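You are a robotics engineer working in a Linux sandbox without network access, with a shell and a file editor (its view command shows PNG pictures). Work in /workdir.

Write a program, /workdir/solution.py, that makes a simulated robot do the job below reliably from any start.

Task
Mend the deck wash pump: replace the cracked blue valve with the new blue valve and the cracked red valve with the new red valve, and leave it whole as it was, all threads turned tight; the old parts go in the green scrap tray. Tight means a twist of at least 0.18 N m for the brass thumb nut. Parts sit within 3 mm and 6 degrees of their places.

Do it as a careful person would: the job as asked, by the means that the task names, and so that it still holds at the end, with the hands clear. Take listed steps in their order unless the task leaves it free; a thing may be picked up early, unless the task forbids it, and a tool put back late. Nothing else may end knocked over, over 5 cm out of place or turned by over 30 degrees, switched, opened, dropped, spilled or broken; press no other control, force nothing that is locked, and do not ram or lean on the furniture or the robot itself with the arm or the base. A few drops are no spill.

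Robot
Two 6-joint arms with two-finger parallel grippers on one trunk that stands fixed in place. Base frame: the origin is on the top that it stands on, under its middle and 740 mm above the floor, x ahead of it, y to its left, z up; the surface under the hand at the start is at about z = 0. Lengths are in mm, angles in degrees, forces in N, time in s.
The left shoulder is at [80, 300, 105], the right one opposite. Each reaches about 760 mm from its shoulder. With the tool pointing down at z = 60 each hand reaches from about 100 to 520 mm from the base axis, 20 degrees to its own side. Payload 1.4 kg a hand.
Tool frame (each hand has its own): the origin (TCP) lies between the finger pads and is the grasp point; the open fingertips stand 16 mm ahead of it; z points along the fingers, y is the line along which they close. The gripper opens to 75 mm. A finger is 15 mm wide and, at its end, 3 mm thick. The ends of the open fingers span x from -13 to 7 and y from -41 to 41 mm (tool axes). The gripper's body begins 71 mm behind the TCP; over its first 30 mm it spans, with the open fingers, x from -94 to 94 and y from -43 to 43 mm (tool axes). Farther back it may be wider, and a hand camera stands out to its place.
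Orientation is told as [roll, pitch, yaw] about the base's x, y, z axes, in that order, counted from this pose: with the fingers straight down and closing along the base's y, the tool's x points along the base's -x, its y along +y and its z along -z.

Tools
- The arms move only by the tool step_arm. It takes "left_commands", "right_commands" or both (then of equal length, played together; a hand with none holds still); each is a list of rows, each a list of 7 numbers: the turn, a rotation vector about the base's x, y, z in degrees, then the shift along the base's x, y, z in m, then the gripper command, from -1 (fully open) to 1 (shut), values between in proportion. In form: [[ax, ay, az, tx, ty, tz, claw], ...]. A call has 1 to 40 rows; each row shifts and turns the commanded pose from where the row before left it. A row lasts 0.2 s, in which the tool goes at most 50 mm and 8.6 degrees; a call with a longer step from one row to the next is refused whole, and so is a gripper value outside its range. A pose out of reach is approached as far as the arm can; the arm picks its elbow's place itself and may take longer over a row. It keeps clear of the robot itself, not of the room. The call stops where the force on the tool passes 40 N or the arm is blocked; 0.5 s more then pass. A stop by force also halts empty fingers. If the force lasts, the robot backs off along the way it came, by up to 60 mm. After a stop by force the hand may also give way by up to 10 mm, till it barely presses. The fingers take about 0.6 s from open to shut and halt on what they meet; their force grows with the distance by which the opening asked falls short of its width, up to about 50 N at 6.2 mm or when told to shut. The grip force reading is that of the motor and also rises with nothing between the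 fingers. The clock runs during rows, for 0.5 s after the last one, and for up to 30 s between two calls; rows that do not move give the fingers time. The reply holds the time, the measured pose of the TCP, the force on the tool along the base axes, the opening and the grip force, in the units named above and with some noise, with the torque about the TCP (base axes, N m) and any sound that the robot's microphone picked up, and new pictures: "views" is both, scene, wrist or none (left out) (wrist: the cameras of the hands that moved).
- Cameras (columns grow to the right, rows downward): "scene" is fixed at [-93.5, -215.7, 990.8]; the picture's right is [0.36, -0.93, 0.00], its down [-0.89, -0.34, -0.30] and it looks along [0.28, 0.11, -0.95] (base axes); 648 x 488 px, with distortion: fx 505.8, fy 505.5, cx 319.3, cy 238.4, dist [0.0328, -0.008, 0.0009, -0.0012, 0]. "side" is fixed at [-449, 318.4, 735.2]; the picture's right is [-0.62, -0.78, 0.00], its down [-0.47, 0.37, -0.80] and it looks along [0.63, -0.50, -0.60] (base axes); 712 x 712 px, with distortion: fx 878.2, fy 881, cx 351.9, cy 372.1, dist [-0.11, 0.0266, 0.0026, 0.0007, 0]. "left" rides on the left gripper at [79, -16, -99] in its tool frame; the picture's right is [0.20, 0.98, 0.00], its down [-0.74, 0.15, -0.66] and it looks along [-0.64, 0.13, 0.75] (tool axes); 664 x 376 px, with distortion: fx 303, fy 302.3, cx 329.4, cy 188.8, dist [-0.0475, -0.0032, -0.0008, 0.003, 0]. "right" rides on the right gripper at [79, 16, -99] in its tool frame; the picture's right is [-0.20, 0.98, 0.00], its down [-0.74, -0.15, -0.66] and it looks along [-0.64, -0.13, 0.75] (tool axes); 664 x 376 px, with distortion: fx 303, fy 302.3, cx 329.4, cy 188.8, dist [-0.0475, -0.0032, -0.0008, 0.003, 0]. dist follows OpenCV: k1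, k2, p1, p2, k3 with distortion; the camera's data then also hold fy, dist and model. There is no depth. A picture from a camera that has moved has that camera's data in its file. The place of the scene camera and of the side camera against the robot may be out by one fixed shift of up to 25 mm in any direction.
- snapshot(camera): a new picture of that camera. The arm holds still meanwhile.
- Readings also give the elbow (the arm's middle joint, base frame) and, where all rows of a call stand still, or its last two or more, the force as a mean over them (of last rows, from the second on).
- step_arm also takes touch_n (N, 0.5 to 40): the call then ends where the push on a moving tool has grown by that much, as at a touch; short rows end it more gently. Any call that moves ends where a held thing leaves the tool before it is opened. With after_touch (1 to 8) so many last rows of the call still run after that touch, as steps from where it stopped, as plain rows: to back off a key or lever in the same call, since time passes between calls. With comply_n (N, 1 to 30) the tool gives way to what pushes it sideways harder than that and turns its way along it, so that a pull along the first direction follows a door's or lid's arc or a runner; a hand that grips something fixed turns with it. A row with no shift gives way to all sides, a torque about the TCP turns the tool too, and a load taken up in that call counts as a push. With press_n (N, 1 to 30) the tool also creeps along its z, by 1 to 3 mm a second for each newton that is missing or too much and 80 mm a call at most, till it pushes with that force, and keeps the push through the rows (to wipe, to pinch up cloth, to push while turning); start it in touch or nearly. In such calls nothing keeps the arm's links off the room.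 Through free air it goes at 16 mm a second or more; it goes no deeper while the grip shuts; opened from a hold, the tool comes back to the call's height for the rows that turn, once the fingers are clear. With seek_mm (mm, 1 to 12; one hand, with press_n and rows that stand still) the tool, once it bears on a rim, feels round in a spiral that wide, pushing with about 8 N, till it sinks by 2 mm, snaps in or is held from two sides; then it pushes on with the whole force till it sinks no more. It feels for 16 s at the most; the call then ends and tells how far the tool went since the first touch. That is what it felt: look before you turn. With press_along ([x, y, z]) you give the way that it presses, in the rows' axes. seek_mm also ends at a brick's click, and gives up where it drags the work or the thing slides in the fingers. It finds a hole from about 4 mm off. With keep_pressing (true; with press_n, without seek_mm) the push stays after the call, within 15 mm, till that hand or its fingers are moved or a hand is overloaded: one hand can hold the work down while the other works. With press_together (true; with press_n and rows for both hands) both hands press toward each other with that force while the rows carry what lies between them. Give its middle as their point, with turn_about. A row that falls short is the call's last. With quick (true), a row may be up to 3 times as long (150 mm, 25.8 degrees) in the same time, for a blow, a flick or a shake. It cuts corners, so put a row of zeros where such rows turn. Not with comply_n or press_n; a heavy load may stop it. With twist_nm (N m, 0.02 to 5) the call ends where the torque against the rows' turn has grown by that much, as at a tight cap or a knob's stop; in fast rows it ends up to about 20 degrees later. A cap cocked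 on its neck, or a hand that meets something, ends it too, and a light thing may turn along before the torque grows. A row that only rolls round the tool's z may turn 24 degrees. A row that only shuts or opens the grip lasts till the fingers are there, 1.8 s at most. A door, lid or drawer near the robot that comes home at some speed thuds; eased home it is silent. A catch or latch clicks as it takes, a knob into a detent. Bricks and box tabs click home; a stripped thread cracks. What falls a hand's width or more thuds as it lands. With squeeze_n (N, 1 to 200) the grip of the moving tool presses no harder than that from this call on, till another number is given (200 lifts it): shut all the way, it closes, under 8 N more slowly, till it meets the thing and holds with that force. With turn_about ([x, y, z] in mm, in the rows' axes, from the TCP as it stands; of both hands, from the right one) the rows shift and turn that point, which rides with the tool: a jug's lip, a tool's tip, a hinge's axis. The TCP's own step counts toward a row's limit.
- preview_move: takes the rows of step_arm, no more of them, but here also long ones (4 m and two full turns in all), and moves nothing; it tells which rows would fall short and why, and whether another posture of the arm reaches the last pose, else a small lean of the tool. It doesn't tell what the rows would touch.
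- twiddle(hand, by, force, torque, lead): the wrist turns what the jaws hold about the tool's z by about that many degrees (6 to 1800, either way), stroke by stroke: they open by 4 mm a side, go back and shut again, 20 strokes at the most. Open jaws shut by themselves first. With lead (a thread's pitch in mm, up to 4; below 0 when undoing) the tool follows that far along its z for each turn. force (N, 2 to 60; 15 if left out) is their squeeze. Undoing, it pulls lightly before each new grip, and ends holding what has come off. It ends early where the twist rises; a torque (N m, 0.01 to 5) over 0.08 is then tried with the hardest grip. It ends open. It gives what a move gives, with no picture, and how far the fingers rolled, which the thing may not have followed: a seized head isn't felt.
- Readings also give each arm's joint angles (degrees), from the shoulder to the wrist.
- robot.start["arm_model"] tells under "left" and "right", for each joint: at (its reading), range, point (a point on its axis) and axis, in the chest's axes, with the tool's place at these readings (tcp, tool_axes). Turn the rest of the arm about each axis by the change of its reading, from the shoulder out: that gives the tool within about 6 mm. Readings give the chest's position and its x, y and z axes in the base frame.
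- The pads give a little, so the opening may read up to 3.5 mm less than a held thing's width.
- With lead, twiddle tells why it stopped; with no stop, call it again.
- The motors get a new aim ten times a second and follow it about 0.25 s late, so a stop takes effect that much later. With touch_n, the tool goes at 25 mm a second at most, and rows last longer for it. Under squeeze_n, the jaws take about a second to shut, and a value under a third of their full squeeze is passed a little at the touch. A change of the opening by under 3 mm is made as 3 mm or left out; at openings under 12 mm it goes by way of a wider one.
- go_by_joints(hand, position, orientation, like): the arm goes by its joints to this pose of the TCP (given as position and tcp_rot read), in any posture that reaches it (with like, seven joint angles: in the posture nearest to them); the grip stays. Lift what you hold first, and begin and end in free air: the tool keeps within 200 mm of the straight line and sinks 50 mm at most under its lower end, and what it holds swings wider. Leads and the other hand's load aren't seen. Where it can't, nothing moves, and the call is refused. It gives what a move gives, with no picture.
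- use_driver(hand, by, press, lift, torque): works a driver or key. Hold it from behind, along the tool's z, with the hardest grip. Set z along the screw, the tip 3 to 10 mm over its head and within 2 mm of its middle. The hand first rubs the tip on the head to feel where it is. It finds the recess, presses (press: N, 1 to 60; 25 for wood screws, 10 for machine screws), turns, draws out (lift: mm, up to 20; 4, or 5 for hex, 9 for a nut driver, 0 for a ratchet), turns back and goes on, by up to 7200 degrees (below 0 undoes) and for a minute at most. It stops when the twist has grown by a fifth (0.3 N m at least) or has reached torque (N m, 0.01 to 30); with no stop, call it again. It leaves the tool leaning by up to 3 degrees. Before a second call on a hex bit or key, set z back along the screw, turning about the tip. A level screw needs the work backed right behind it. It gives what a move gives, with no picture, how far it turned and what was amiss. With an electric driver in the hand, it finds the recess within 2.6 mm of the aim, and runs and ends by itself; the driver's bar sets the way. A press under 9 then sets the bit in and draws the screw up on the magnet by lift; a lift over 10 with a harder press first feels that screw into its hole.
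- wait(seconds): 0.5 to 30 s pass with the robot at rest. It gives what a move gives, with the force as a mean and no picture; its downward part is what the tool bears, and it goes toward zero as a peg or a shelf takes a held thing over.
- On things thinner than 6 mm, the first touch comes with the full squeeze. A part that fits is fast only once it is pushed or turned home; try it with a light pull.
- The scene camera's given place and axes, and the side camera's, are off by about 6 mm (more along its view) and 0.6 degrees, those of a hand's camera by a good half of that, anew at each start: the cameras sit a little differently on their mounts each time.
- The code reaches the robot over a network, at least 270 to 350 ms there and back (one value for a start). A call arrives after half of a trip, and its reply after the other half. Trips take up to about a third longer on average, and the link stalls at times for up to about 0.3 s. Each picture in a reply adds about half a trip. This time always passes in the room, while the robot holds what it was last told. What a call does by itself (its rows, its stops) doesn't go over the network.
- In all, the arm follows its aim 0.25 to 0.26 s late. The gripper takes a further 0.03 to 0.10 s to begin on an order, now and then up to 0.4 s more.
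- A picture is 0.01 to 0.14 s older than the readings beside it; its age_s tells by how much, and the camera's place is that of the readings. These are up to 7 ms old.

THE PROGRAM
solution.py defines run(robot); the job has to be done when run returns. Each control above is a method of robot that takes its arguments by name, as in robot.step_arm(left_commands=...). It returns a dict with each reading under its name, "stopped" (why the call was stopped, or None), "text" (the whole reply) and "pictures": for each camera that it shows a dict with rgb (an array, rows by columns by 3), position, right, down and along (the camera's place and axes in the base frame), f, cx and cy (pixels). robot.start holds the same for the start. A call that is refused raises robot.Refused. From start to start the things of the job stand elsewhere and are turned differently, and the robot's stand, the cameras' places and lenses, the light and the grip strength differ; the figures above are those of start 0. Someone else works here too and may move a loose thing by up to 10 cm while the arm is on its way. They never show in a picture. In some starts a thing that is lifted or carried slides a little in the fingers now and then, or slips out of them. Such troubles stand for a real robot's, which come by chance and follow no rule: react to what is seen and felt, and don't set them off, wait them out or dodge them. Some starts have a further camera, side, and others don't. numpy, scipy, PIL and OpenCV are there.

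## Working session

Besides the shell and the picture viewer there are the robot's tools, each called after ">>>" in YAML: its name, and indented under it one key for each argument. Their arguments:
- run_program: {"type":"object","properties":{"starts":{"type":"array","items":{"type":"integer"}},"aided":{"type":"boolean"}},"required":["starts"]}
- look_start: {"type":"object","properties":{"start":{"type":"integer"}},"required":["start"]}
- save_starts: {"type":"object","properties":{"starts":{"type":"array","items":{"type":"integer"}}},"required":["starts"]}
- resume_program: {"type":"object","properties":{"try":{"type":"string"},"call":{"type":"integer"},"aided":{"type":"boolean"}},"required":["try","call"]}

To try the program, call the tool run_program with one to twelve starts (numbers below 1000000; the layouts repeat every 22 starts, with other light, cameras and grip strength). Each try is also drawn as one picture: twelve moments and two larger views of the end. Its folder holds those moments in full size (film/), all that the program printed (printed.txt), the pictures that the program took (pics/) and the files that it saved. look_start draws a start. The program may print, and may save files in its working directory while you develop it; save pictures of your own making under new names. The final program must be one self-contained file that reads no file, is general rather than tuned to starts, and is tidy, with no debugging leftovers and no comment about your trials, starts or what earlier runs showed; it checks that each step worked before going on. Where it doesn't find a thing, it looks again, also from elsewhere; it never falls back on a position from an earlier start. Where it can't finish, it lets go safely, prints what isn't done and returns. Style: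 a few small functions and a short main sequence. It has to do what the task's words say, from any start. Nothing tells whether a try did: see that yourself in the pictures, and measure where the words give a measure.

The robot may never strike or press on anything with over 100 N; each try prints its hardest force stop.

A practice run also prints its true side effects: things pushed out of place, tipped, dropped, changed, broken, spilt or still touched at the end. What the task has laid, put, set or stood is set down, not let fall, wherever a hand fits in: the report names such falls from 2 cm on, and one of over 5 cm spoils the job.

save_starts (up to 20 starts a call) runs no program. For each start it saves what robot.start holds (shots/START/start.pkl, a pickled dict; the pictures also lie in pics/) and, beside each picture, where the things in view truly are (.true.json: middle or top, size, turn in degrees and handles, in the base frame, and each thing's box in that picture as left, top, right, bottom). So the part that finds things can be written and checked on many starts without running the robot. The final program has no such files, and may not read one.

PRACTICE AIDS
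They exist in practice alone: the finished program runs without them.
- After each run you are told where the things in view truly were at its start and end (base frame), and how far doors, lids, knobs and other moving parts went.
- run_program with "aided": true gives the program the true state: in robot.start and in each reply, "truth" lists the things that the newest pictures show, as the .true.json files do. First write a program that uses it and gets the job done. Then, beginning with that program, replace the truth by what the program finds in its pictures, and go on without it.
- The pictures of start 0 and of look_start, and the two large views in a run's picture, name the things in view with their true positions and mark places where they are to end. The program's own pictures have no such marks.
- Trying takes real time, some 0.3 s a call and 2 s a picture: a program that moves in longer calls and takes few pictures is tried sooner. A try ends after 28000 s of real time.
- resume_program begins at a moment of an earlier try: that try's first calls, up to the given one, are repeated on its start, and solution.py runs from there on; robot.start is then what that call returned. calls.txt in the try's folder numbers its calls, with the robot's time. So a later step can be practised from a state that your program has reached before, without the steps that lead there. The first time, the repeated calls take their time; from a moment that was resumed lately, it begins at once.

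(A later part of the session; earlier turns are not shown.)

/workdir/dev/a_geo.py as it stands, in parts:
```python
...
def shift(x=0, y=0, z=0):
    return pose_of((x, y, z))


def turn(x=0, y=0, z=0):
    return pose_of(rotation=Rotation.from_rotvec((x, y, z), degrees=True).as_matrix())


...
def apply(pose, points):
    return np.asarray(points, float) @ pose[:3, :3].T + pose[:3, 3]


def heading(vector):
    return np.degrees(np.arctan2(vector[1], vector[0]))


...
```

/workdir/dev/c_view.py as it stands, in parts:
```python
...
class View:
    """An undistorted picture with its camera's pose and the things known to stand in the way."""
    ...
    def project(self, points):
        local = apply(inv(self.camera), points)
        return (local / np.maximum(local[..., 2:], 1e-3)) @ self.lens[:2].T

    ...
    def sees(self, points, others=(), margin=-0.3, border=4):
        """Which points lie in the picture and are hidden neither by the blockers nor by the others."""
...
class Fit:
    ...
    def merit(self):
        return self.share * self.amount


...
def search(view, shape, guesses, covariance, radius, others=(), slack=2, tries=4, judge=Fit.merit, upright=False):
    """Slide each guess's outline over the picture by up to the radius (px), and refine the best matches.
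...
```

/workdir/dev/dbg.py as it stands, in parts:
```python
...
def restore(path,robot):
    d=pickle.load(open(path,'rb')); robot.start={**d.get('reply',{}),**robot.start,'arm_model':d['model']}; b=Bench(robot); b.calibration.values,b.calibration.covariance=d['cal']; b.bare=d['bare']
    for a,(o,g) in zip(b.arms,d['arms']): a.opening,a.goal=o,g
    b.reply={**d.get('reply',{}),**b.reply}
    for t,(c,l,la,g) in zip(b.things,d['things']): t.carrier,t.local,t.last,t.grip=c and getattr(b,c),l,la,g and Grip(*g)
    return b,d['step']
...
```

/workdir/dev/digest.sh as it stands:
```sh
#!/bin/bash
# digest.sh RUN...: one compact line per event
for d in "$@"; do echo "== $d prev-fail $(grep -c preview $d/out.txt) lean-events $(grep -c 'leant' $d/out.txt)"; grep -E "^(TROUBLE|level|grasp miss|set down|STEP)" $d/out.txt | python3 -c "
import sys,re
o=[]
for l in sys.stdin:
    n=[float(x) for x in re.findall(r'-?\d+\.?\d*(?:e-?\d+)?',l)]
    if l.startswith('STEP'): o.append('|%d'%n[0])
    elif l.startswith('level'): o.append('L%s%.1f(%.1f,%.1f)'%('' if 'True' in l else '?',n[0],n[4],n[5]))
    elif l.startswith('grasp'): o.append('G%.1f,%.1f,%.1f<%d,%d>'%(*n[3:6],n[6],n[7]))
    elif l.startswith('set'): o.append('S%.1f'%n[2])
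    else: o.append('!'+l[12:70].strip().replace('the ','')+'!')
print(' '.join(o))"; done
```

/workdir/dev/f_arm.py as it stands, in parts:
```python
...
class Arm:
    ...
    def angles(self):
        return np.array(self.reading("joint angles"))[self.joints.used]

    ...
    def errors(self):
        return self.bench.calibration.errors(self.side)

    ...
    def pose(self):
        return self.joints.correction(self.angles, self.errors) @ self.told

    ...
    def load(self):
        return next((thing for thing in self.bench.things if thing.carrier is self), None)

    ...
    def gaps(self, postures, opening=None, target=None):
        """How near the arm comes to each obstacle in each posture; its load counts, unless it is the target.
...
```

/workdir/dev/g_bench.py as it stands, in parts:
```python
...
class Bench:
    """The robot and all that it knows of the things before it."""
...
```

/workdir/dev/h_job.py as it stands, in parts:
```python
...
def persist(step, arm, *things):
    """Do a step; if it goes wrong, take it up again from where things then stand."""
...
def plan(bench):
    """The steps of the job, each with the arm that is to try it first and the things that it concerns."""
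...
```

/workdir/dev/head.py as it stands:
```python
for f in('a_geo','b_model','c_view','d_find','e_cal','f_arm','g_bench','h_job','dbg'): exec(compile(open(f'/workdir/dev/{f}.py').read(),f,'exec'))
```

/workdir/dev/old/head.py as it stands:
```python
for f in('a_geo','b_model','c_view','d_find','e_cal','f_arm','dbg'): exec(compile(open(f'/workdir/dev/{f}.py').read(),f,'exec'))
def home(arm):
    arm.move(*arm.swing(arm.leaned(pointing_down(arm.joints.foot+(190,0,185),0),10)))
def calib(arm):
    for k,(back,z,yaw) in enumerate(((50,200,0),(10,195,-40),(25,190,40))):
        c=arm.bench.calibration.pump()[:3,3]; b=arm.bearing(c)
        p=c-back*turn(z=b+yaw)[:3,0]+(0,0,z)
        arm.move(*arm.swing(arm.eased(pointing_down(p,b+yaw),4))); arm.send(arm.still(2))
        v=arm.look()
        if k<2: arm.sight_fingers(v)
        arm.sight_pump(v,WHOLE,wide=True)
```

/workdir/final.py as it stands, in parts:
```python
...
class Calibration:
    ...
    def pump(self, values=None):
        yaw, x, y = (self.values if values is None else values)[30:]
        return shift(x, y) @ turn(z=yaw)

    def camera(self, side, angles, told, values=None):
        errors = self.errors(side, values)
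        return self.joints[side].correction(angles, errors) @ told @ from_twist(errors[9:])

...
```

```bash
cd /workdir; cat dev/e_cal.py; cat dev/c_view.py | head -150; wc -l dev/[a-h]_*.py
```

```text
# ---------------------------------------------------------------- where the hands truly are

class Joints:
    """An arm's kinematics in the base frame."""

    def __init__(self, model, chest):
        self.used = [i for i, axis in enumerate(model["axis"]) if any(axis)]
        self.at, self.range, axes, points = (np.array(model[key], float)[self.used] for key in ("at", "range", "axis", "point"))
        axes, self.points = axes / norm(axes, axis=1, keepdims=True), points + chest
        self.foot, self.sense = self.points[0] * (1, 1, 0), axes[0, 2]
        self.tool = pose_of(model["tcp"] + chest, Rotation.from_matrix(np.transpose(model["tool_axes"])).as_matrix())
        self.screws = np.zeros((6, 4, 4))
        self.screws[:, :3, :3], self.screws[:, :3, 3] = np.cross(np.eye(3), axes[:, None]), np.cross(self.points, axes)

    def links(self, angles):
        """How each link has moved from where the model tells it."""
        turns = np.radians(angles - self.at)[..., None, None]
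        moves = np.eye(4) + np.sin(turns) * self.screws + (1 - np.cos(turns)) * (self.screws @ self.screws)
        return list(itertools.accumulate(np.moveaxis(moves, -3, 0), np.matmul))

    def forward(self, angles):
        return self.links(angles)[-1] @ self.tool

    def bent(self, angles, errors):
        """The tool's true pose at these readings, given six joint offsets and the sag of three joints."""
        reach = (norm(self.forward(angles)[..., :2, 3] - self.foot[:2], axis=-1) - 280) / 100
        lean = (180 - angles[..., 1:4].sum(-1)) / 20
        true = angles + errors[:6]
        true[..., 1:4] += np.stack([reach, reach, lean], -1) * errors[6:9]
        return self.forward(true)

    def correction(self, angles, errors):
        return self.bent(angles, errors) @ inv(self.forward(angles))

    def solve(self, poses, errors):
        """The readings at which the tool truly has these poses, elbow up; far out of range where there are none."""
        poses = np.asarray(poses)
        bearing = heading((poses @ (-44, 0, -166, 1))[:, :3].T - self.foot[:, None])
        angles = np.tile([0.0, 0, 115, 65, 90, 0], (len(poses), 1))
        angles[:, 0], angles[:, 5] = self.sense * bearing, self.sense * wrap(bearing - heading(-poses[:, :, 0].T))
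        nudges, back = np.vstack([np.zeros(6), np.eye(6) * 0.01]), inv(poses)[:, None]
        busy = np.arange(len(poses))
        for _ in range(14):
            misses = to_twist(back[busy] @ self.bent(angles[busy, None] + nudges, errors))
            slope = (misses[:, 1:] - misses[:, :1]) / 0.01
            step = np.linalg.solve(slope @ slope.transpose(0, 2, 1) + 1e-6 * np.eye(6), slope @ misses[:, 0, :, None])[..., 0]
            angles[busy] -= step * 30 / np.maximum(np.abs(step).max(1, keepdims=True), 30)
            busy = busy[norm(misses[:, 0], axis=1) > 0.3]
            if not len(busy):
                break
        angles[busy] = 180
        return angles

    def slack(self, angles):
        """By how many degrees the joints stay inside their ranges."""
        return np.minimum(angles - self.range[:, 0], self.range[:, 1] - angles).min(-1)


class Calibration:
    """A Kalman filter for both arms' joint errors and camera mounts and for the pump's place."""

    MEAN = np.array([0] * 6 + [0.15, 0.1, 0] + [0] * 6, float)
    SIGMA = np.array([2, 0.8, 0.9, 2.5, 2, 3, 0.1, 0.1, 0.1, 0.25, 0.25, 0.25, 3, 3, 3])
    DRIFT = spread(*([0.03] * 6 + [0] * 9) * 2, 0.05, 0.1, 0.1)
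    PLAY = spread(0.1, 0.1, 0.12, 0.35, 0.35, 0.3)

    def __init__(self, joints):
        self.joints = joints
        self.values = np.r_[self.MEAN, self.MEAN, 0, 0, 0]
        self.covariance = spread(*self.SIGMA, *self.SIGMA, 0, 0, 0)

    def move_pump(self, pose, doubt):
        """Let the pump stand about here, give or take so many millimetres more."""
        self.values[30:] = heading(pose[:, 0]), *pose[:2, 3]
        self.covariance[30:, 30:] += spread(doubt / 3, doubt, doubt)

    def errors(self, side, values=None):
        return (self.values if values is None else values)[15 * (side == "left"):][:15]

    def pump(self, values=None):
        yaw, x, y = (self.values if values is None else values)[30:]
        return shift(x, y) @ turn(z=yaw)

    def camera(self, side, angles, told, values=None):
        errors = self.errors(side, values)
        return self.joints[side].correction(angles, errors) @ told @ from_twist(errors[9:])

    def slopes(self, function):
        """A function of the values and its derivatives by them."""
        here = function(self.values)
        return here, np.array([function(self.values + d) - here for d in np.eye(33) * 1e-3]).T / 1e-3

    def expect(self, predict, tool):
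        """The covariance of the pump's predicted pose in a camera, and the part of it that is the joints' play."""
        back = inv(predict(self.values))
        _, slope = self.slopes(lambda values: to_twist(back @ predict(values)))
        offset = inv(tool) @ self.pump()
        lever = np.array([to_twist(inv(offset) @ from_twist(d) @ offset) for d in np.eye(6) * 1e-3]).T / 1e-3
        play = lever @ self.PLAY @ lever.T
        return slope @ self.covariance @ slope.T + play, play

    def add(self, predict, seen, noise):
        """Take in a pose seen in a camera, given how the values predict it."""
        before, prior = self.values, self.covariance + self.DRIFT
        for _ in range(3):
            miss, slope = self.slopes(lambda values: to_twist(inv(seen) @ predict(values)))
            miss = miss + slope @ (before - self.values)
            total = slope @ prior @ slope.T + noise
            gain = prior @ slope.T @ inv(total + noise * max(miss @ inv(total) @ miss / 15 - 1, 0))
            self.values = before - gain @ miss
        self.covariance = prior - gain @ slope @ prior
        self.covariance = (self.covariance + self.covariance.T) / 2


# ---------------------------------------------------------------- pictures

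class View:
    """An undistorted picture with its camera's pose and the things known to stand in the way."""

    def __init__(self, picture):
        self.lens = np.array([[picture["f"], 0, picture["cx"]],
                              [0, picture.get("fy", picture["f"]), picture["cy"]], [0, 0, 1]], float)
        self.size = picture["rgb"].shape[1::-1]
        maps = cv2.initUndistortRectifyMap(self.lens, np.array(picture.get("dist", np.zeros(5)), float), None,
                                           self.lens, self.size, cv2.CV_32FC1)
        self.rgb = cv2.remap(np.ascontiguousarray(picture["rgb"]), *maps, cv2.INTER_CUBIC, borderMode=cv2.BORDER_REPLICATE)
        self.smooth = cv2.GaussianBlur(self.rgb.astype(np.float32), (0, 0), 0.6)
        self.hues = -np.diff(np.log(cv2.GaussianBlur(self.smooth, (0, 0), 0.6) + 6), axis=2)
        axes = Rotation.from_matrix(np.c_[picture["right"], picture["down"], picture["along"]]).as_matrix()
        self.told = self.camera = pose_of(picture["position"], axes)
        self.blockers = []

    def project(self, points):
        local = apply(inv(self.camera), points)
        return (local / np.maximum(local[..., 2:], 1e-3)) @ self.lens[:2].T

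    def at_height(self, pixels, z):
        rays = np.c_[pixels, np.ones(len(pixels))] @ (self.camera[:3, :3] @ inv(self.lens)).T
        return self.camera[:3, 3] + rays * (z - self.camera[2, 3]) / np.minimum(rays[:, 2:], -1e-3)

    @functools.lru_cache(8)
    def mask(self, colour):
        """Where the picture has this colour."""
        warm, yellow = self.hues.transpose(2, 0, 1)
        return {"glare": (self.smooth.min(2) > 140) & (yellow < 0.12) | (self.smooth[..., :2].min(2) > 240),
                "red": (warm > 0.48) & (yellow < 0.1 + 0.4 * warm) & (yellow > -0.2),
                "blue": (warm < -0.12) & (yellow < -0.22) & (warm + yellow < -0.45),
                "green": (warm < -0.07) & (yellow > 0.03) & (self.smooth[..., 1] > 30),
                "grey": (np.abs(warm + yellow) < 0.27) | (self.smooth.max(2) < 80),
                "brass": (warm > -0.1) & (warm < 0.5) & (yellow > 0.62)}[colour]

    def table_mask(self, places):
        """Where the picture has the colour of the wood that prevails at these places."""
        hues = self.sample(self.hues, places)
        warm, yellow = np.median(hues[hues[:, 1] >= np.percentile(hues[:, 1], 55)], 0)
        return (np.abs(self.hues[..., 0] - warm) < 0.14) & (np.abs(self.hues[..., 1] - 1.15 * yellow) < 0.7 * yellow)

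    def sample(self, image, points):
        columns, rows = np.round(self.project(points)).astype(int).T
        return image[rows, columns]

    def blobs(self, colour, z):
        """The patches of this colour as (place at the height z, area in square mm)."""
        _, _, stats, middles = cv2.connectedComponentsWithStats(self.mask(colour).astype(np.uint8))
        kept = 1 + np.flatnonzero(stats[1:, 4] >= 5)
        places = self.at_height(middles[kept], z)
        return zip(places, stats[kept, 4] * (apply(inv(self.camera), places)[:, 2] / self.lens[0, 0]) ** 2)

    def sees(self, points, others=(), margin=-0.3, border=4):
        """Which points lie in the picture and are hidden neither by the blockers nor by the others."""
        pixels = self.project(points)
        seen = np.all((pixels > border) & (pixels < np.array(self.size) - 1 - border), 1)
        for things, grow in ((others, margin), (self.blockers, 1.2)):
            for shape, pose in things:
                back = inv(pose)
                seen[seen] = ~shape.hides(apply(back, points[seen]), apply(back, self.camera[:3, 3]), grow)
        return seen

    def overlap(self, shape, pose, colour, others):
        """How well (0 to 1) the shape's picture and the coloured patch there agree, where both can be seen."""
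        drawn = np.zeros(self.size[::-1], np.uint8)
        for corners in shape.corners:
            pixels = np.clip(self.project(apply(pose, corners)), -2000, 2000)
            cv2.fillConvexPoly(drawn, cv2.convexHull(pixels.round().astype(np.int32)), 1)
        size = np.sqrt(drawn.sum())
        rows, columns = (k[::int(size ** 2 / 600) + 1] for k in np.nonzero(cv2.dilate(drawn, np.ones((int(size / 2) + 1,) * 2))))
        seen = self.sees(self.at_height(np.c_[columns, rows], apply(pose, shape.skin)[:, 2].mean() + 3), others)
        drawn, coloured, glare = (image[rows, columns][seen] for image in (drawn > 0, self.mask(colour), self.mask("glare")))
        coloured = coloured & (drawn | (colour != "grey"))
        return (drawn & coloured).sum() / (np.maximum(coloured, drawn * (1 - 0.75 * glare)).sum() + 5)

    def contour(self, shape, pose, others):
        """The shape's visible edge points (in its own frame), their pixels, normals and weights."""
        points, steps = shape.outline(apply(inv(pose), self.camera[:3, 3]))
        seen = self.sees(apply(pose, points), [(shape, pose), *others])
        points, steps = points[seen], steps[seen]
        pixels = self.project(apply(pose, points))
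        along = self.project(apply(pose, points + steps)) - pixels
        length = norm(along, axis=1) + 1e-9
        return points, pixels, along[:, ::-1] * (1, -1) / length[:, None], np.minimum(length / 4, 1.5)

    def nearest_edges(self, pixels, normals, reach):
        """How far along each normal the likeliest edge lies, and how clear (0 to 1) it is."""
        steps = np.arange(-reach - 1.5, reach + 1.6, 0.5)
        line = pixels[:, None] + normals[:, None] * steps[:, None]
        side = normals[:, None, ::-1] * (1, -1)
        left, middle, right = (cv2.remap(self.smooth, (line + k * side).astype(np.float32), None, cv2.INTER_LINEAR,
                                         borderMode=cv2.BORDER_REPLICATE) for k in (-1, 0, 1))
        profile = (left + middle + right) / 3
        across = norm(profile[:, 2:] - profile[:, :-2], axis=2)
        along = norm(right - left, axis=2)[:, 2:-2] / 2
        before, here, after = across[:, :-2], across[:, 1:-1], across[:, 2:]
        clear = np.maximum(here - along, 0) / (4 + 0.04 * profile[:, 2:-2].mean(2))
        clear = np.where((here >= before) & (here > after), clear ** 2 / (1 + clear ** 2), 0)
        best = np.arange(len(pixels)), np.argmax(clear * here ** 0.3 * np.exp(-(steps[2:-2] / reach) ** 2), 1)
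        fraction = (before - after)[best] / np.minimum((before - 2 * here + after)[best], -1e-6) / 2
        return steps[2:-2][best[1]] + 0.5 * np.clip(fraction, -1, 1), clear[best]

    @functools.lru_cache(4)
    def direction_maps(self, slack):
        """For eight directions, how clear an edge that faces that way is within the slack of each pixel."""
        soft = cv2.GaussianBlur(self.smooth, (0, 0), 0.7)
        dx, dy = (cv2.Sobel(soft, -1, *order) / 8 for order in ((1, 0), (0, 1)))
        xx, yy, xy = (dx * dx).sum(2), (dy * dy).sum(2), (dx * dy).sum(2)
        angle, power = np.arctan2(2 * xy, xx - yy) / 2, (xx + yy) / (4 + 0.04 * soft.mean(2)) ** 2
        maps = [(power / (1 + power) * np.cos(angle - k * np.pi / 8) ** 8).astype(np.float32) for k in range(8)]
        near = [cv2.dilate(m, np.ones((2 * slack + 1,) * 2)) for m in maps]
        return [cv2.GaussianBlur(m, (0, 0), 0.4 * slack) - 0.7 * cv2.blur(m, (10 * slack + 5,) * 2) for m in near]


class Fit:
    """A shape's pose found in a picture, the information in it, and the share and amount of edge that agrees."""

    def __init__(self, pose, information=np.zeros((6, 6)), share=0.0, amount=0.0):
        self.pose, self.information, self.share, self.amount = pose, information, share, amount

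    def merit(self):
        return self.share * self.amount


def refine(view, shape, guess, covariance, others=(), reaches=(5, 3, 2, 1.5), start=None):
    """Pull the shape's edges onto the picture's, held to the guess by its covariance (a twist in its own frame)."""
    pose, prior = guess if start is None else start, inv(covariance)
    for reach in reaches:
        points, pixels, normals, length = view.contour(shape, pose, others)
        if len(points) < 8:
            return Fit(guess)
        offsets, clear = view.nearest_edges(pixels, normals, reach)
        targets = pixels + normals * offsets[:, None]
        for _ in range(3):
            relative = inv(view.camera) @ pose
            local = apply(relative, points)
            flat = local[:, :2] / local[:, 2:]
            errors = ((targets - flat * view.lens.diagonal()[:2] - view.lens[:2, 2]) * normals).sum(1)
            pull = normals * view.lens.diagonal()[:2] / local[:, 2:]
            pull = np.c_[pull, -(pull * flat).sum(1)] @ relative[:3, :3]
            slope = np.c_[np.radians(np.cross(points, pull)), pull]
            agree = clear / (1 + (errors / (0.5 * reach)) ** 2) ** 2
            weighted = slope.T * agree * length / (0.6 * reach) ** 2
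            information = weighted @ slope
            step = np.linalg.solve(information + prior, weighted @ errors - prior @ to_twist(inv(guess) @ pose))
            pose = pose @ from_twist(step)
    amount = (agree * length).sum()
    return Fit(pose, information, amount / length.sum(), amount)
  163 dev/a_geo.py
   48 dev/b_model.py
  190 dev/c_view.py
   43 dev/d_find.py
  114 dev/e_cal.py
  259 dev/f_arm.py
  370 dev/g_bench.py
  448 dev/h_job.py
 1635 total
```

```bash
cd /workdir; grep -n -B12 -A6 "robot's body" runs/022_start19/out.txt | cut -c1-330 | tail -32; bash dev/digest.sh runs/022_*
```

```text
75-KEEP 3 at call 72 t 152.5 real 262 cpu 29
76-STEP 3 park new red valve
77-  #74 step r 40  t162.9 p[19.4, -150.7, 134.5] F[-0.1, 0.9, 1.0] Mz -0.06 w20.8 
78-  #75 step r 1  t164.0 p[19.5, -150.9, 134.4] F[-0.9, 1.2, 1.3] Mz 0.01 w20.8 
79-  #76 step r 4  t165.6 p[18.4, -147.8, 106.7] F[-0.7, -0.5, 0.4] Mz 0.01 w20.8 
80-  #77 step r 2  t166.9 p[19.9, -148.0, 106.5] F[-1.1, -0.3, 0.2] Mz -0.01 w20.8 
81-[d029 #78] new red valve 0.43 32 col 0.89 t0 d [-1.5  -1.25 -0.  ] true [46.0, -176.0, 13.0] y-67 t0 err [-16.2   8.   -0.5]
82-  #79 step r 6  t169.8 p[17.3, -148.3, 52.1] F[-0.4, -0.6, -1.3] Mz -0.02 w20.8 
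83-[d030 #80] new red valve 0.43 36 col 0.90 t0 d [-0.28 -1.48 -0.  ] true [46.0, -176.0, 13.0] y-67 t0 err [-16.5   6.5  -0.5]
84-  #82 step r 2  t172.3 p[16.5, -148.6, 50.7] F[0.4, 1.8, 1.5] Mz 0.02 w20.8 
85-  #83 step r 2  t173.6 p[16.6, -149.3, 49.4] F[1.0, 1.6, 0.5] Mz 0.01 w20.8 
86-  #84 step r 2  t174.8 p[16.1, -149.7, 49.1] F[0.7, 1.2, -1.0] Mz 0.03 w20.5 
87:  #85 step r 13 {'touch_n': 6} t177.8 p[13.3, -142.7, 30.5] F[-1.2, 0.4, 2.1] Mz -0.01 w20.8 stopped in row 11 (right hand): the force on the tool changed by as much as was asked (hand on the robot's body); the commanded pose now lies on the row's line, as far along as the tool got
88-level True 3.3093622160235725 [ 1.37 -0.86  0.17 -4.91 -6.65  1.79]
89-  #86 step r 4  t179.5 p[13.5, -145.6, 35.3] F[0.0, -0.2, -0.2] Mz -0.01 w20.5 
90-[d031 #87] new red valve 0.33 32 col 0.88 t0 d [ 2.68  2.29 -0.  ] true [47.0, -172.0, 13.0] y-66 t0 err [-14.8   4.8   2.8]
91-  #88 step r 5 {'touch_n': 8} t182.2 p[14.7, -146.3, 35.5] F[-1.2, 1.8, 2.1] Mz -0.04 w20.5 
92-grasp miss [ 0.41 -1.39  0.09 -5.01 -0.45  0.09] lean [-0. -0.] lift 105
93-  #89 step r 1 {'squeeze_n': 30} t183.6 p[16.9, -148.9, 35.3] F[-0.8, -0.3, -0.2] Mz 0.01 w12.5 
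== runs/022_start11 prev-fail 9 lean-events 0
|0 |1 |2 L5.6(0.4,-0.1) G-0.8,1.0,-0.9<35,0> S-1.2 |3 L6.8(0.8,-0.3) G1.0,0.0,-0.5<-34,0> S1.2
== runs/022_start13 prev-fail 44 lean-events 0
|0 |1 |2 L5.0(2.2,-0.3) G-0.6,-0.7,-1.0<-12,0> S3.0 |3 L7.6(2.1,0.0) G-0.9,-0.2,-0.6<-24,0> S-3.4
== runs/022_start15 prev-fail 151 lean-events 0
|0 |1 |2 !new blue valve is too near robot for this grasp! !right hand finds no way in for new blue valve! !left hand finds no way in for new blue valve! !right hand finds no way in for new blue valve! L?-7.7(9.5,-2.2) !fingers do not feel new blue valve where it seems to b! !new blue valve is not where it was! !left hand finds no way in for new blue valve! !right hand finds no way in for new blue valve! !left hand finds no way in for new blue valve! !right hand finds no way in for new blue valve!
== runs/022_start17 prev-fail 0 lean-events 0
|0 |1 |2 L8.2(1.1,0.2) G-1.2,-1.1,-1.8<-12,0> S-5.2 |3 L7.0(1.0,-0.3) G-1.1,-0.6,-2.0<-12,0> S-1.6
== runs/022_start19 prev-fail 0 lean-events 0
|0 |1 |2 L5.4(-0.1,0.7) G-0.7,-0.6,-0.3<0,0> S-1.3 |3 L3.3(-4.9,-6.7) G-5.0,-0.5,0.1<0,0> S-5.5
== runs/022_start21 prev-fail 0 lean-events 0
|0 |1 |2 L5.6(0.2,0.1) G-1.2,0.1,-0.2<0,0> S0.3 |3 L2.9(0.6,0.8) G-1.3,-0.7,-0.7<-12,8> S-1.2
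== runs/022_start8 prev-fail 0 lean-events 0
|0 |1 |2 L4.2(-0.2,0.7) G-1.2,-0.1,0.2<24,0> S-1.3 |3 L3.7(-0.1,0.5) G-0.6,-0.7,-0.7<0,8> S-2.1
```

```bash
cd /workdir; cat dev/t_case.py dev/replay.py dev/t_one.py; ls runs/022_start19 runs/022_start19/film
```

```text
"""t_case.py 'filter' [glob]: re-fits the stored cases; prints stats by group (and single lines with V=1)."""
import os,sys,glob,types; os.makedirs('/tmp/off',exist_ok=True); os.chdir('/tmp/off'); exec(open('/workdir/dev/head.py').read())
COL=lambda n:'green' if 'tray' in n else 'blue' if 'blue' in n else 'red' if 'red' in n else 'brass' if 'nut' in n else 'grey'
KIND=lambda n:TRAY_KIND if 'tray' in n else VALVE_KIND if 'valve' in n else NUT_KIND if 'nut' in n else HEAD_KIND
if os.environ.get('X'): exec(os.environ['X'])
TX=[None]; keepD=DEBUG
def DEBUG(view,text,*a,**k):
    TX[0]=text,k['pose']
    if os.environ.get('D'): keepD(view,text,*a,**k)
S={}
for f in sorted(glob.glob('/workdir/cases/'+(sys.argv[2] if len(sys.argv)>2 else '*')+'.pkl')):
    for c in pickle.load(open(f,'rb')):
        g=c['guesses']; z=g[0][2,3]
        if not eval(sys.argv[1]): continue
        view=View(c['picture']); view.camera=c['camera']; view.blockers=[(fingers(round(c['width'])),c['tool']),(POLE,np.eye(4))]
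        th=Thing(c['name'],KIND(c['name']),COL(c['name'])); others=[(globals()[n],p) for n,p in c['others']]
        if th.shape is VALVE and abs(z-90)<2 and c['who'][0]=='sight': g=[shift(z=SEAT_FLOOR-z)@p for p in g]
        fit=fit_thing(view,th,g,c['cov'],c['doubt'],others); w=TX[0][0][len(th.name):].split(); pose=TX[0][1]; ce=apply(pose,(0,0,th.height/2))
        t=[t for t in c['truth'] or [] if th.name in t['name'] and 'centre' in t]; pu=[t for t in c['truth'] or [] if t['name']=='deck wash pump' and 'centre' in t]
        if not t: continue
        t=min(t,key=lambda t:norm(t['centre']-ce)); e=np.r_[(ce-t['centre'])[:2],wrap(heading(pose[:,0])-t['yaw'],60)]
        if z>80 and pu: e[:2]=(apply(inv(c['pump']),ce)-apply(inv(shift(*pu[0]['centre'])@turn(z=pu[0]['yaw'])@shift(y=2.5)),t['centre']))[:2]
        row=[fit is not None,float(w[0]),float(w[1]),float(w[3]),*e]; S.setdefault((c['who'][0],th.name.replace(' blue','').replace(' red',''),'high' if z>80 else 'low'),[]).append(row)
        if os.environ.get('V') and eval(os.environ['V']): print(c['run'][9:],c['call'],c['who'][1][:8],TX[0][0],e.round(1),NPIC[0])
for k,r in sorted(S.items()):
    r=np.array(r,float); print(k,len(r),'ok',int(r[:,0].sum()),'share',np.percentile(r[:,1],[0,10,50]),'amt',r[:,2].min(),'col',np.percentile(r[:,3],[0,10,50]),'rms',np.sqrt((r[:,4:]**2).mean(0)).round(1))
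"""Replays logged runs through the current code and stores every fit_thing case."""
import os,sys,glob; os.makedirs('/tmp/off',exist_ok=True); os.chdir('/tmp/off'); exec(open('/workdir/dev/head.py').read())
import inspect
DEBUG=lambda *a,**k:None
SH={id(v):k for k,v in list(globals().items()) if isinstance(v,Shape)}
class End(BaseException): pass
class P:
    Refused=KeyError
    def __init__(s,run): s.f=open(glob.glob(f'/workdir/runs/{run}/log.pkl')[0],'rb'); s.start=pickle.load(s.f)[2]; s.n=0
    def __getattr__(s,n):
        def f(**k):
            try: m,_,r=pickle.load(s.f)
            except EOFError: raise End
            s.n+=1
            if m!=n: print('diverged',s.n); raise End
            if n=='snapshot': s.shot=r
            return r
        return f
real=fit_thing; last=[None]
def fit_thing(view,thing,guesses,cov,doubt,others):
    fit=real(view,thing,guesses,cov,doubt,others); who=[f.function for f in inspect.stack()[1:4]]
    cam=list(R.shot['pictures'])[0]; arm=getattr(B,cam)
    if who[0]!='discover' or thing.shape is TRAY or (fit and fit.share>.3) or R.n!=last[0]:
      last[0]=R.n
      CASES.append(dict(run=run,call=R.n,who=who,name=thing.name,picture=R.shot['pictures'][cam],camera=view.camera,tool=arm.pose,width=arm.reading('grip_width'),guesses=guesses,cov=cov,doubt=doubt,
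        others=[(SH[id(s)],p) for s,p in others],fit=fit and fit.pose,share=fit and fit.share,truth=R.shot.get('truth'),pump=B.pump.pose))
    return fit
ra=Arm.approach
def approach(self,goals,costs,least,opening,target):
    i,l=ra(self,goals,costs,least,opening,target); q=self.solve([shift(z=z)@goals[i] for z in range(0,l+1,5)]); g=self.gaps(q,opening,target).min(0)
    print(' ',R.n,target.name,'lean',round(180-tilt(goals[i])),'gap',g[1:-6].min().round(1),g[1:-6].argmin(),'own',g[-6:].round(0),flush=True); return i,l
Arm.approach=approach
for run in sys.argv[1:]:
    CASES=[]; R=P(run); B=Bench(R)
    try:
        for s in steps(B): persist(*s)
    except (End,Trouble): pass
    pickle.dump(CASES,open(f'/workdir/cases/{run}.pkl','wb')); print(run,len(CASES),R.n,flush=True)
"""t_one.py START: why the new valves are (not) in reach"""
import os,sys,glob,json; os.makedirs('/tmp/off',exist_ok=True); os.chdir('/tmp/off'); exec(open('/workdir/dev/head.py').read())
for s in map(int,sys.argv[1:]):
  st=pickle.load(open(f'/workdir/shots/{s}/start.pkl','rb')); TH={}
  for f in glob.glob(f'/workdir/shots/{s}/pics/*.true.json'):
    for t in json.load(open(f))['things']:
        if 'centre' in t: TH[t['name']]=shift(*t['centre'][:2])@turn(z=t['yaw'])
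  B=Bench(type('R',(),{'start':st})); B.calibration.move_pump(TH['black pump head'],1); B.tray.put(TH['green scrap tray']); B.leaflet.put(TH['pump leaflet']@turn(z=90)@shift(-96)); B.things=[B.leaflet,B.tray,*B.new]; arm=B.right
  for v in B.new: v.put(TH[v.name]); v.grip=v.grips[0]
  if s==0: B.new[1].put(shift(-24,-72))
  for v in B.new:
    poses,costs=grasps(v); G=shift(z=-3.6)@poses; t=time.time(); a,lines=arm.rate(G,30,21,v); k=np.argsort(a+costs)
    print(s,v.name,v.pose[:2,3],'feasible',np.isfinite(a).sum(),f'{time.time()-t:.0f}s',end=' ')
    i=k[0]; g=arm.gaps(lines[i],21,v).min(0); print(f'cost {costs[i]:.0f}+{a[i]:.0f} lean',np.degrees(np.arcsin(-G[i][2,:2])).round(),'lift',arm.LIFTS[len(lines[i])-1],'gaps',{j-len(g):round(float(x)) for j,x in enumerate(g) if x<10 and j},'route',end=' ')
    arm.previewed=lambda p:True; print(sum([arm.route(lines[i][0]) is not None for i in k[:3]]))
runs/022_start19:
calls.txt
dbg
film
film.png
log.pkl
out.txt
pics
printed.txt
solution.py
state0.pkl
state1.pkl
state2.pkl
state3.pkl
state4.pkl

runs/022_start19/film:
00_0s.png
01_15s.png
02_30s.png
03_51s.png
04_62s.png
05_82s.png
06_99s.png
07_119s.png
08_136s.png
09_163s.png
10_182s.png
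11_219s.png
```

View /workdir/runs/022_start19/film/10_182s.png

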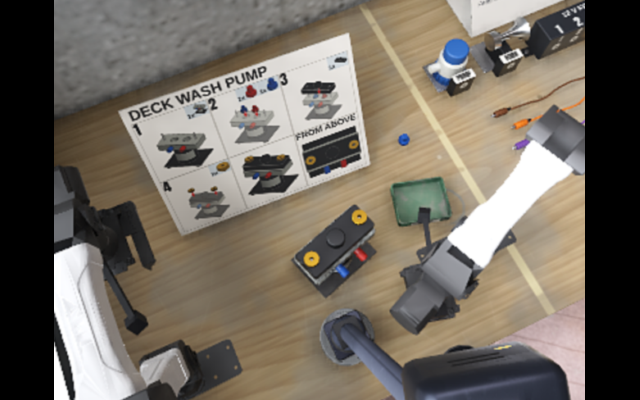

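```bash
cd /workdir; cat > dev/t_gap.py <<'E'
"""t_gap.py RUN STATE CALL: own-body gaps at a logged call"""
import os,sys,glob; os.makedirs('/tmp/off',exist_ok=True); os.chdir('/tmp/off'); exec(open('/workdir/dev/head.py').read())
f=open(f'/workdir/runs/{sys.argv[1]}/log.pkl','rb'); L=[]
try:
    while True: L.append(pickle.load(f))
except EOFError: pass
R=type('R',(),{'start':L[0][2]}); B,_=restore(f'/workdir/runs/{sys.argv[1]}/state{sys.argv[2]}.pkl',R)
for c in map(int,sys.argv[3:]):
    for k in range(c+1): B.reply.update(L[k][2])
    arm=B.left if 'left_commands' in L[c][1] else B.right
    print(c,arm.side,arm.angles,'yaw',heading(-arm.pose[:,0]),'err',arm.errors[:9]); print(arm.gaps(arm.angles[None])[0][-16:]+7)
print(arm.joints.points, arm.joints.at)
E
python dev/t_gap.py 022_start19 3 84 85
```

```text
84 right [117.4 -23.  139.7  58.7  88.8 -50. ] yaw 166.03793770537905 err [-0.38 -0.38  1.54  3.73  1.27  0.94  0.18  0.05  0.01]
[ 29.55  14.95  55.52  51.79  72.03 352.62 376.49 389.05 383.14 354.89  45.43  30.35 288.55  61.61  53.7   65.64]
85 right [117.3 -21.5 143.2  52.1  89.  -49.6] yaw 165.56112262433643 err [-0.38 -0.38  1.54  3.73  1.27  0.94  0.18  0.05  0.01]
[ 10.14   7.67  55.64  54.55  74.55 346.73 371.8  386.55 385.19 354.73  43.14  29.13 283.68  46.19  48.82  60.76]
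[[  60.1 -300.    64.2]
 [  80.1 -299.9  105.1]
 [ 191.1 -299.4  344.7]
 [ 441.9 -298.2  371.6]
 [ 482.1 -298.   298. ]
 [ 443.  -298.   262.3]] [ 0.27 24.86 72.77 81.8  89.63  0.47]
```

```bash
cd /workdir; for d in runs/022_start*; do echo "$d"; grep -E "true \[" $d/out.txt | python3 -c "
import sys,re,collections,numpy as np
D=collections.OrderedDict()
for l in sys.stdin:
    m=re.search(r'\] (.*?) ([\d.]+) \d+ col ([\d.]+).*true \[(.*?)\].*err \[(.*?)\]',l)
    if not m or float(m[2])<.25 or float(m[3])<.6: continue
    t=[float(x) for x in m[4].split(',')]; e=[float(x) for x in m[5].split()]
    if abs(e[0])+abs(e[1])<70: D.setdefault((m[1][:8],round(t[0]/20)*20,round(t[1]/20)*20),[]).append(e[:2])
print('   ',' | '.join(f'{k[0]}@{k[1]},{k[2]} {np.median(v,0).round()}' for k,v in D.items()))"; done
```

```text
runs/022_start11
    new red @80,-180 [ 4. -1.] | new blue@40,-80 [10.  2.] | scrap tr@220,-240 [11. -2.] | new blue@380,-280 [2. 0.] | new red @320,-160 [6. 0.]
runs/022_start13
    new blue@40,-160 [ 2. -3.] | new red @40,-80 [2. 3.] | scrap tr@220,-240 [ 3. -2.] | new blue@280,-120 [-1. -7.] | new red @40,-60 [4. 2.] | new red @300,-60 [-2. -4.]
runs/022_start15
    scrap tr@220,-180 [-3. -3.] | new red @20,-160 [-5. -5.] | new blue@120,-240 [-9. -1.]
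runs/022_start17
    scrap tr@200,-220 [-7. -0.] | new blue@-80,-80 [-8. -3.] | new red @40,-140 [-7. -1.] | new blue@320,-300 [-9. -5.] | new red @320,-220 [-10.  -4.]
runs/022_start19
    new blue@-60,-140 [-16.   8.] | new red @40,-180 [-16.   7.] | scrap tr@180,-260 [-14.  -3.] | new blue@320,-300 [-23.  -3.] | new red @60,-180 [-16.   7.] | new red @400,-280 [-22.  -4.]
runs/022_start21
    new blue@20,-180 [2. 4.] | new red @120,-220 [-3. -5.] | scrap tr@200,-260 [  2. -11.] | new blue@320,-280 [ -8. -10.] | new red @240,-140 [-0. -9.] | new red @260,-140 [-1. -9.]
runs/022_start8
    scrap tr@240,-220 [6. 5.] | new blue@60,-80 [5. 5.] | new red @100,-200 [6. 1.] | new blue@300,-340 [4. 1.] | new blue@300,-320 [ 3. -0.] | new red @380,-320 [ 2. -0.]
```

```bash
cd /workdir; cat > dev/t_pole.py <<'E'
"""t_pole.py RUN STATE CALLS: draw the pole and arm bases with the calibrated camera"""
import os,sys,glob; os.makedirs('/tmp/off',exist_ok=True); os.chdir('/tmp/off'); exec(open('/workdir/dev/head.py').read())
f=open(f'/workdir/runs/{sys.argv[1]}/log.pkl','rb'); L=[]
try:
    while True: L.append(pickle.load(f))
except EOFError: pass
R=type('R',(),{'start':L[0][2]}); B,_=restore(f'/workdir/runs/{sys.argv[1]}/state{sys.argv[2]}.pkl',R)
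ims=[]
for c in range(1,len(L)):
    B.reply.update(L[c][2])
    if L[c][0]!='snapshot' or L[c][1]['camera'] not in('left','right'): continue
    arm=getattr(B,L[c][1]['camera']); v=aim(arm,View(L[c][2]['pictures'][arm.side]))
    n=[v.sees(np.array([p],float),border=30)[0] and norm(v.camera[:3,3]-p)<380 for p in((60,-205,10),(60,205,10),(45,0,20))]
    if len(sys.argv)==3:
        if any(n): print(c,arm.side,n)
        continue
    if str(c) not in sys.argv[3:]: continue
    im=(255*(v.rgb/255.)**.6).astype(np.uint8)
    for sh in (POLE,ARM_BASES):
        for cs in sh.corners:
            for u in v.project(cs[apply(inv(v.camera),cs)[:,2]>10]): cv2.circle(im,tuple(np.clip(u,-999,1999).round().astype(int)),1+(sh is ARM_BASES),(0,255,0),-1)
    ims.append(im)
if ims: cv2.imwrite('/workdir/view/m.png',np.vstack([np.hstack(ims[i:i+2]) for i in range(0,len(ims),2)])[...,::-1])
E
python dev/t_pole.py 022_start19 3
```

```text
33 right [np.True_, np.False_, np.False_]
80 right [np.True_, np.False_, np.False_]
87 right [np.True_, np.False_, np.False_]
```

```bash
cd /workdir; grep -E "^\[d" runs/022_start19/out.txt | cut -c1-40 | head -16 | tr '\n' ';'; python dev/t_pole.py 022_start19 3 33 80 78 31
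```

```text
[d001 #9] fingers 0.78;[d002 #9] pump left 0.57 290 [-1.56  2.8;[d003 #12] fingers 0.90;[d004 #12] pump left 0.58 303 [ 0.57  0.;[d005 #15] fingers 0.83;[d006 #15] pump left 0.55 350 [-0.23  0.;[d007 #20] fingers 0.73;[d008 #20] pump right 0.52 303 [ 1.29  4;[d009 #23] fingers 0.77;[d010 #23] pump right 0.45 260 [-0.02  0;[d011 #26] fingers 0.75;[d012 #26] pump right 0.57 253 [-0.16  0;[d013 #33] bare;[d014 #33] scrap tray 0.33 48 col 0.40 t;[d015 #33] new blue valve 0.57 17 col 0.;[d016 #33] new red valve 0.58 33 col 0.8;Traceback (most recent call last):
  File "/workdir/dev/t_pole.py", line 23, in <module>
    if ims: cv2.imwrite('/workdir/view/m.png',np.vstack([np.hstack(ims[i:i+2]) for i in range(0,len(ims),2)])[...,::-1])
                                              ~~~~~~~~~^^^^^^^^^^^^^^^^^^^^^^^^^^^^^^^^^^^^^^^^^^^^^^^^^^^^^^
    return _nx.concatenate(arrs, 0, dtype=dtype, casting=casting)
           ~~~~~~~~~~~~~~~^^^^^^^^^^^^^^^^^^^^^^^^^^^^^^^^^^^^^^^
ValueError: all the input array dimensions except for the concatenation axis must match exactly, but along dimension 1, the array at index 0 has size 1328 and the array at index 1 has size 664
```

View /workdir/view/m.png

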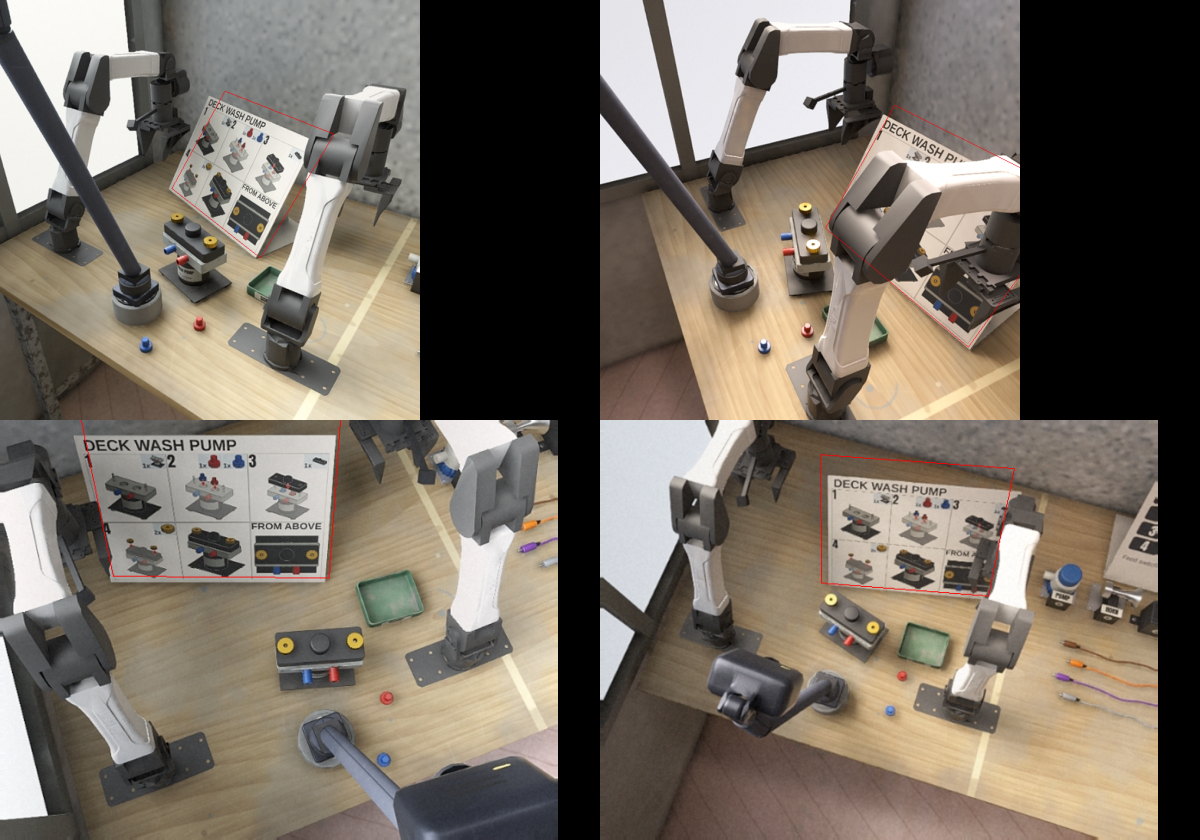

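```bash
cd /workdir; python dev/t_pole.py 022_start19 3 33 80 78 23
```

```text
(no output)
```

View /workdir/view/m.png

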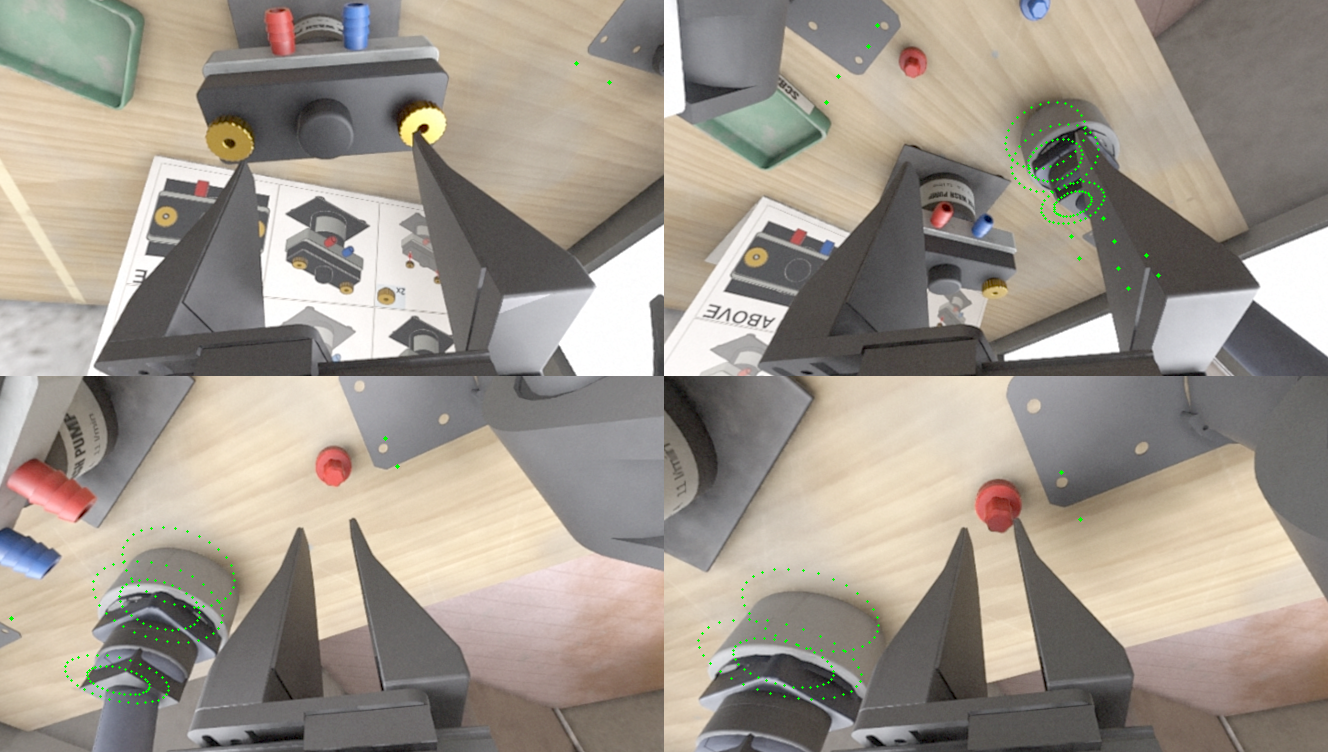

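```bash
cd /workdir; cat > dev/t_gauge.py <<'E'
"""Replays runs and stores sightings with the truth"""
import os,sys,glob; os.makedirs('/tmp/off',exist_ok=True); os.chdir('/tmp/off'); exec(open('/workdir/dev/head.py').read())
DEBUG=lambda *a,**k:None
class End(BaseException): pass
class P:
    Refused=KeyError
    def __init__(s,run): s.f=open(f'/workdir/runs/{run}/log.pkl','rb'); s.start=pickle.load(s.f)[2]; s.n=0
    def __getattr__(s,n):
        def f(**k):
            try: m,_,r=pickle.load(s.f)
            except EOFError: raise End
            s.n+=1
            if m!=n or s.n>130: raise End
            if n=='snapshot': s.shot=r
            return r
        return f
real=fit_thing; rp=sight_pump; rf=sight_fingers; fp=find_pump
def rec(kind,arm,view,seen,truth): S.append(dict(kind=kind,side=arm.side,angles=arm.angles,told=view.told,tool=arm.told,seen=seen,truth=truth,n=R.n))
def fit_thing(view,thing,guesses,cov,doubt,others):
    fit=real(view,thing,guesses,cov,doubt,others); arm=getattr(B,list(R.shot['pictures'])[0])
    if fit and thing.shape is VALVE and thing.carrier is not arm:
        t=[t for t in R.shot['truth'] if t['name']==thing.name]
        if t: rec('valve',arm,view,apply(inv(view.camera)@fit.pose,(0,0,13)),np.array(t[0]['centre']))
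    return fit
def sight_pump(arm,view,wide=False):
    s=rp(arm,view,wide)
    if s is not None:
        t=[t for t in R.shot['truth'] if t['name']=='black pump head'][0]; rec('pump',arm,view,inv(view.camera)@s,shift(*t['centre'][:2])@turn(z=t['yaw']))
    return s
def find_pump(view):
    f=fp(view); print('  fixed',f.pose[:2,3].round(),round(f.merit()),end=''); return f
for run in sys.argv[1:]:
    S=[]; R=P(run); B=Bench(R); print(run,end='')
    try:
        for s in plan(B)[:2]+[(park,B.right,v) for v in B.new]: persist(*s)
    except (End,Trouble): pass
    print('  true',S[0]['truth'][:2,3],'cal',B.pump.pose[:2,3].round(),len(S),flush=True)
    pickle.dump((S,{s:B.calibration.errors(s) for s in('left','right')},R.start['arm_model']),open(f'/workdir/cases/g_{run}.pkl','wb'))
E
(python dev/t_gauge.py 022_start19 022_start17 022_start11 & python dev/t_gauge.py 022_start8 022_start21 022_start13; wait) 2>&1 | tail
```

```text
022_start19  fixed [131. -45.] 90  fixed [137. -63.] 76  true [154. -47.] cal [141. -44.] 17
022_start8  fixed [201. -42.] 135  fixed [187. -53.] 136  true [189. -38.] cal [196. -36.] 16
022_start21  fixed [159.  -7.] 80  fixed [ -9. -25.] 4  true [152. -24.] cal [160. -28.] 17
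022_start17  fixed [136. -28.] 105  fixed [131. -34.] 61  true [142. -38.] cal [138. -40.] 16
022_start13  fixed [167. -31.] 111  fixed [170. -29.] 83  true [165. -41.] cal [170. -46.] 14
022_start11  fixed [151. -38.] 146  fixed [164. -40.] 113  true [158. -47.] cal [167. -47.] 16
```

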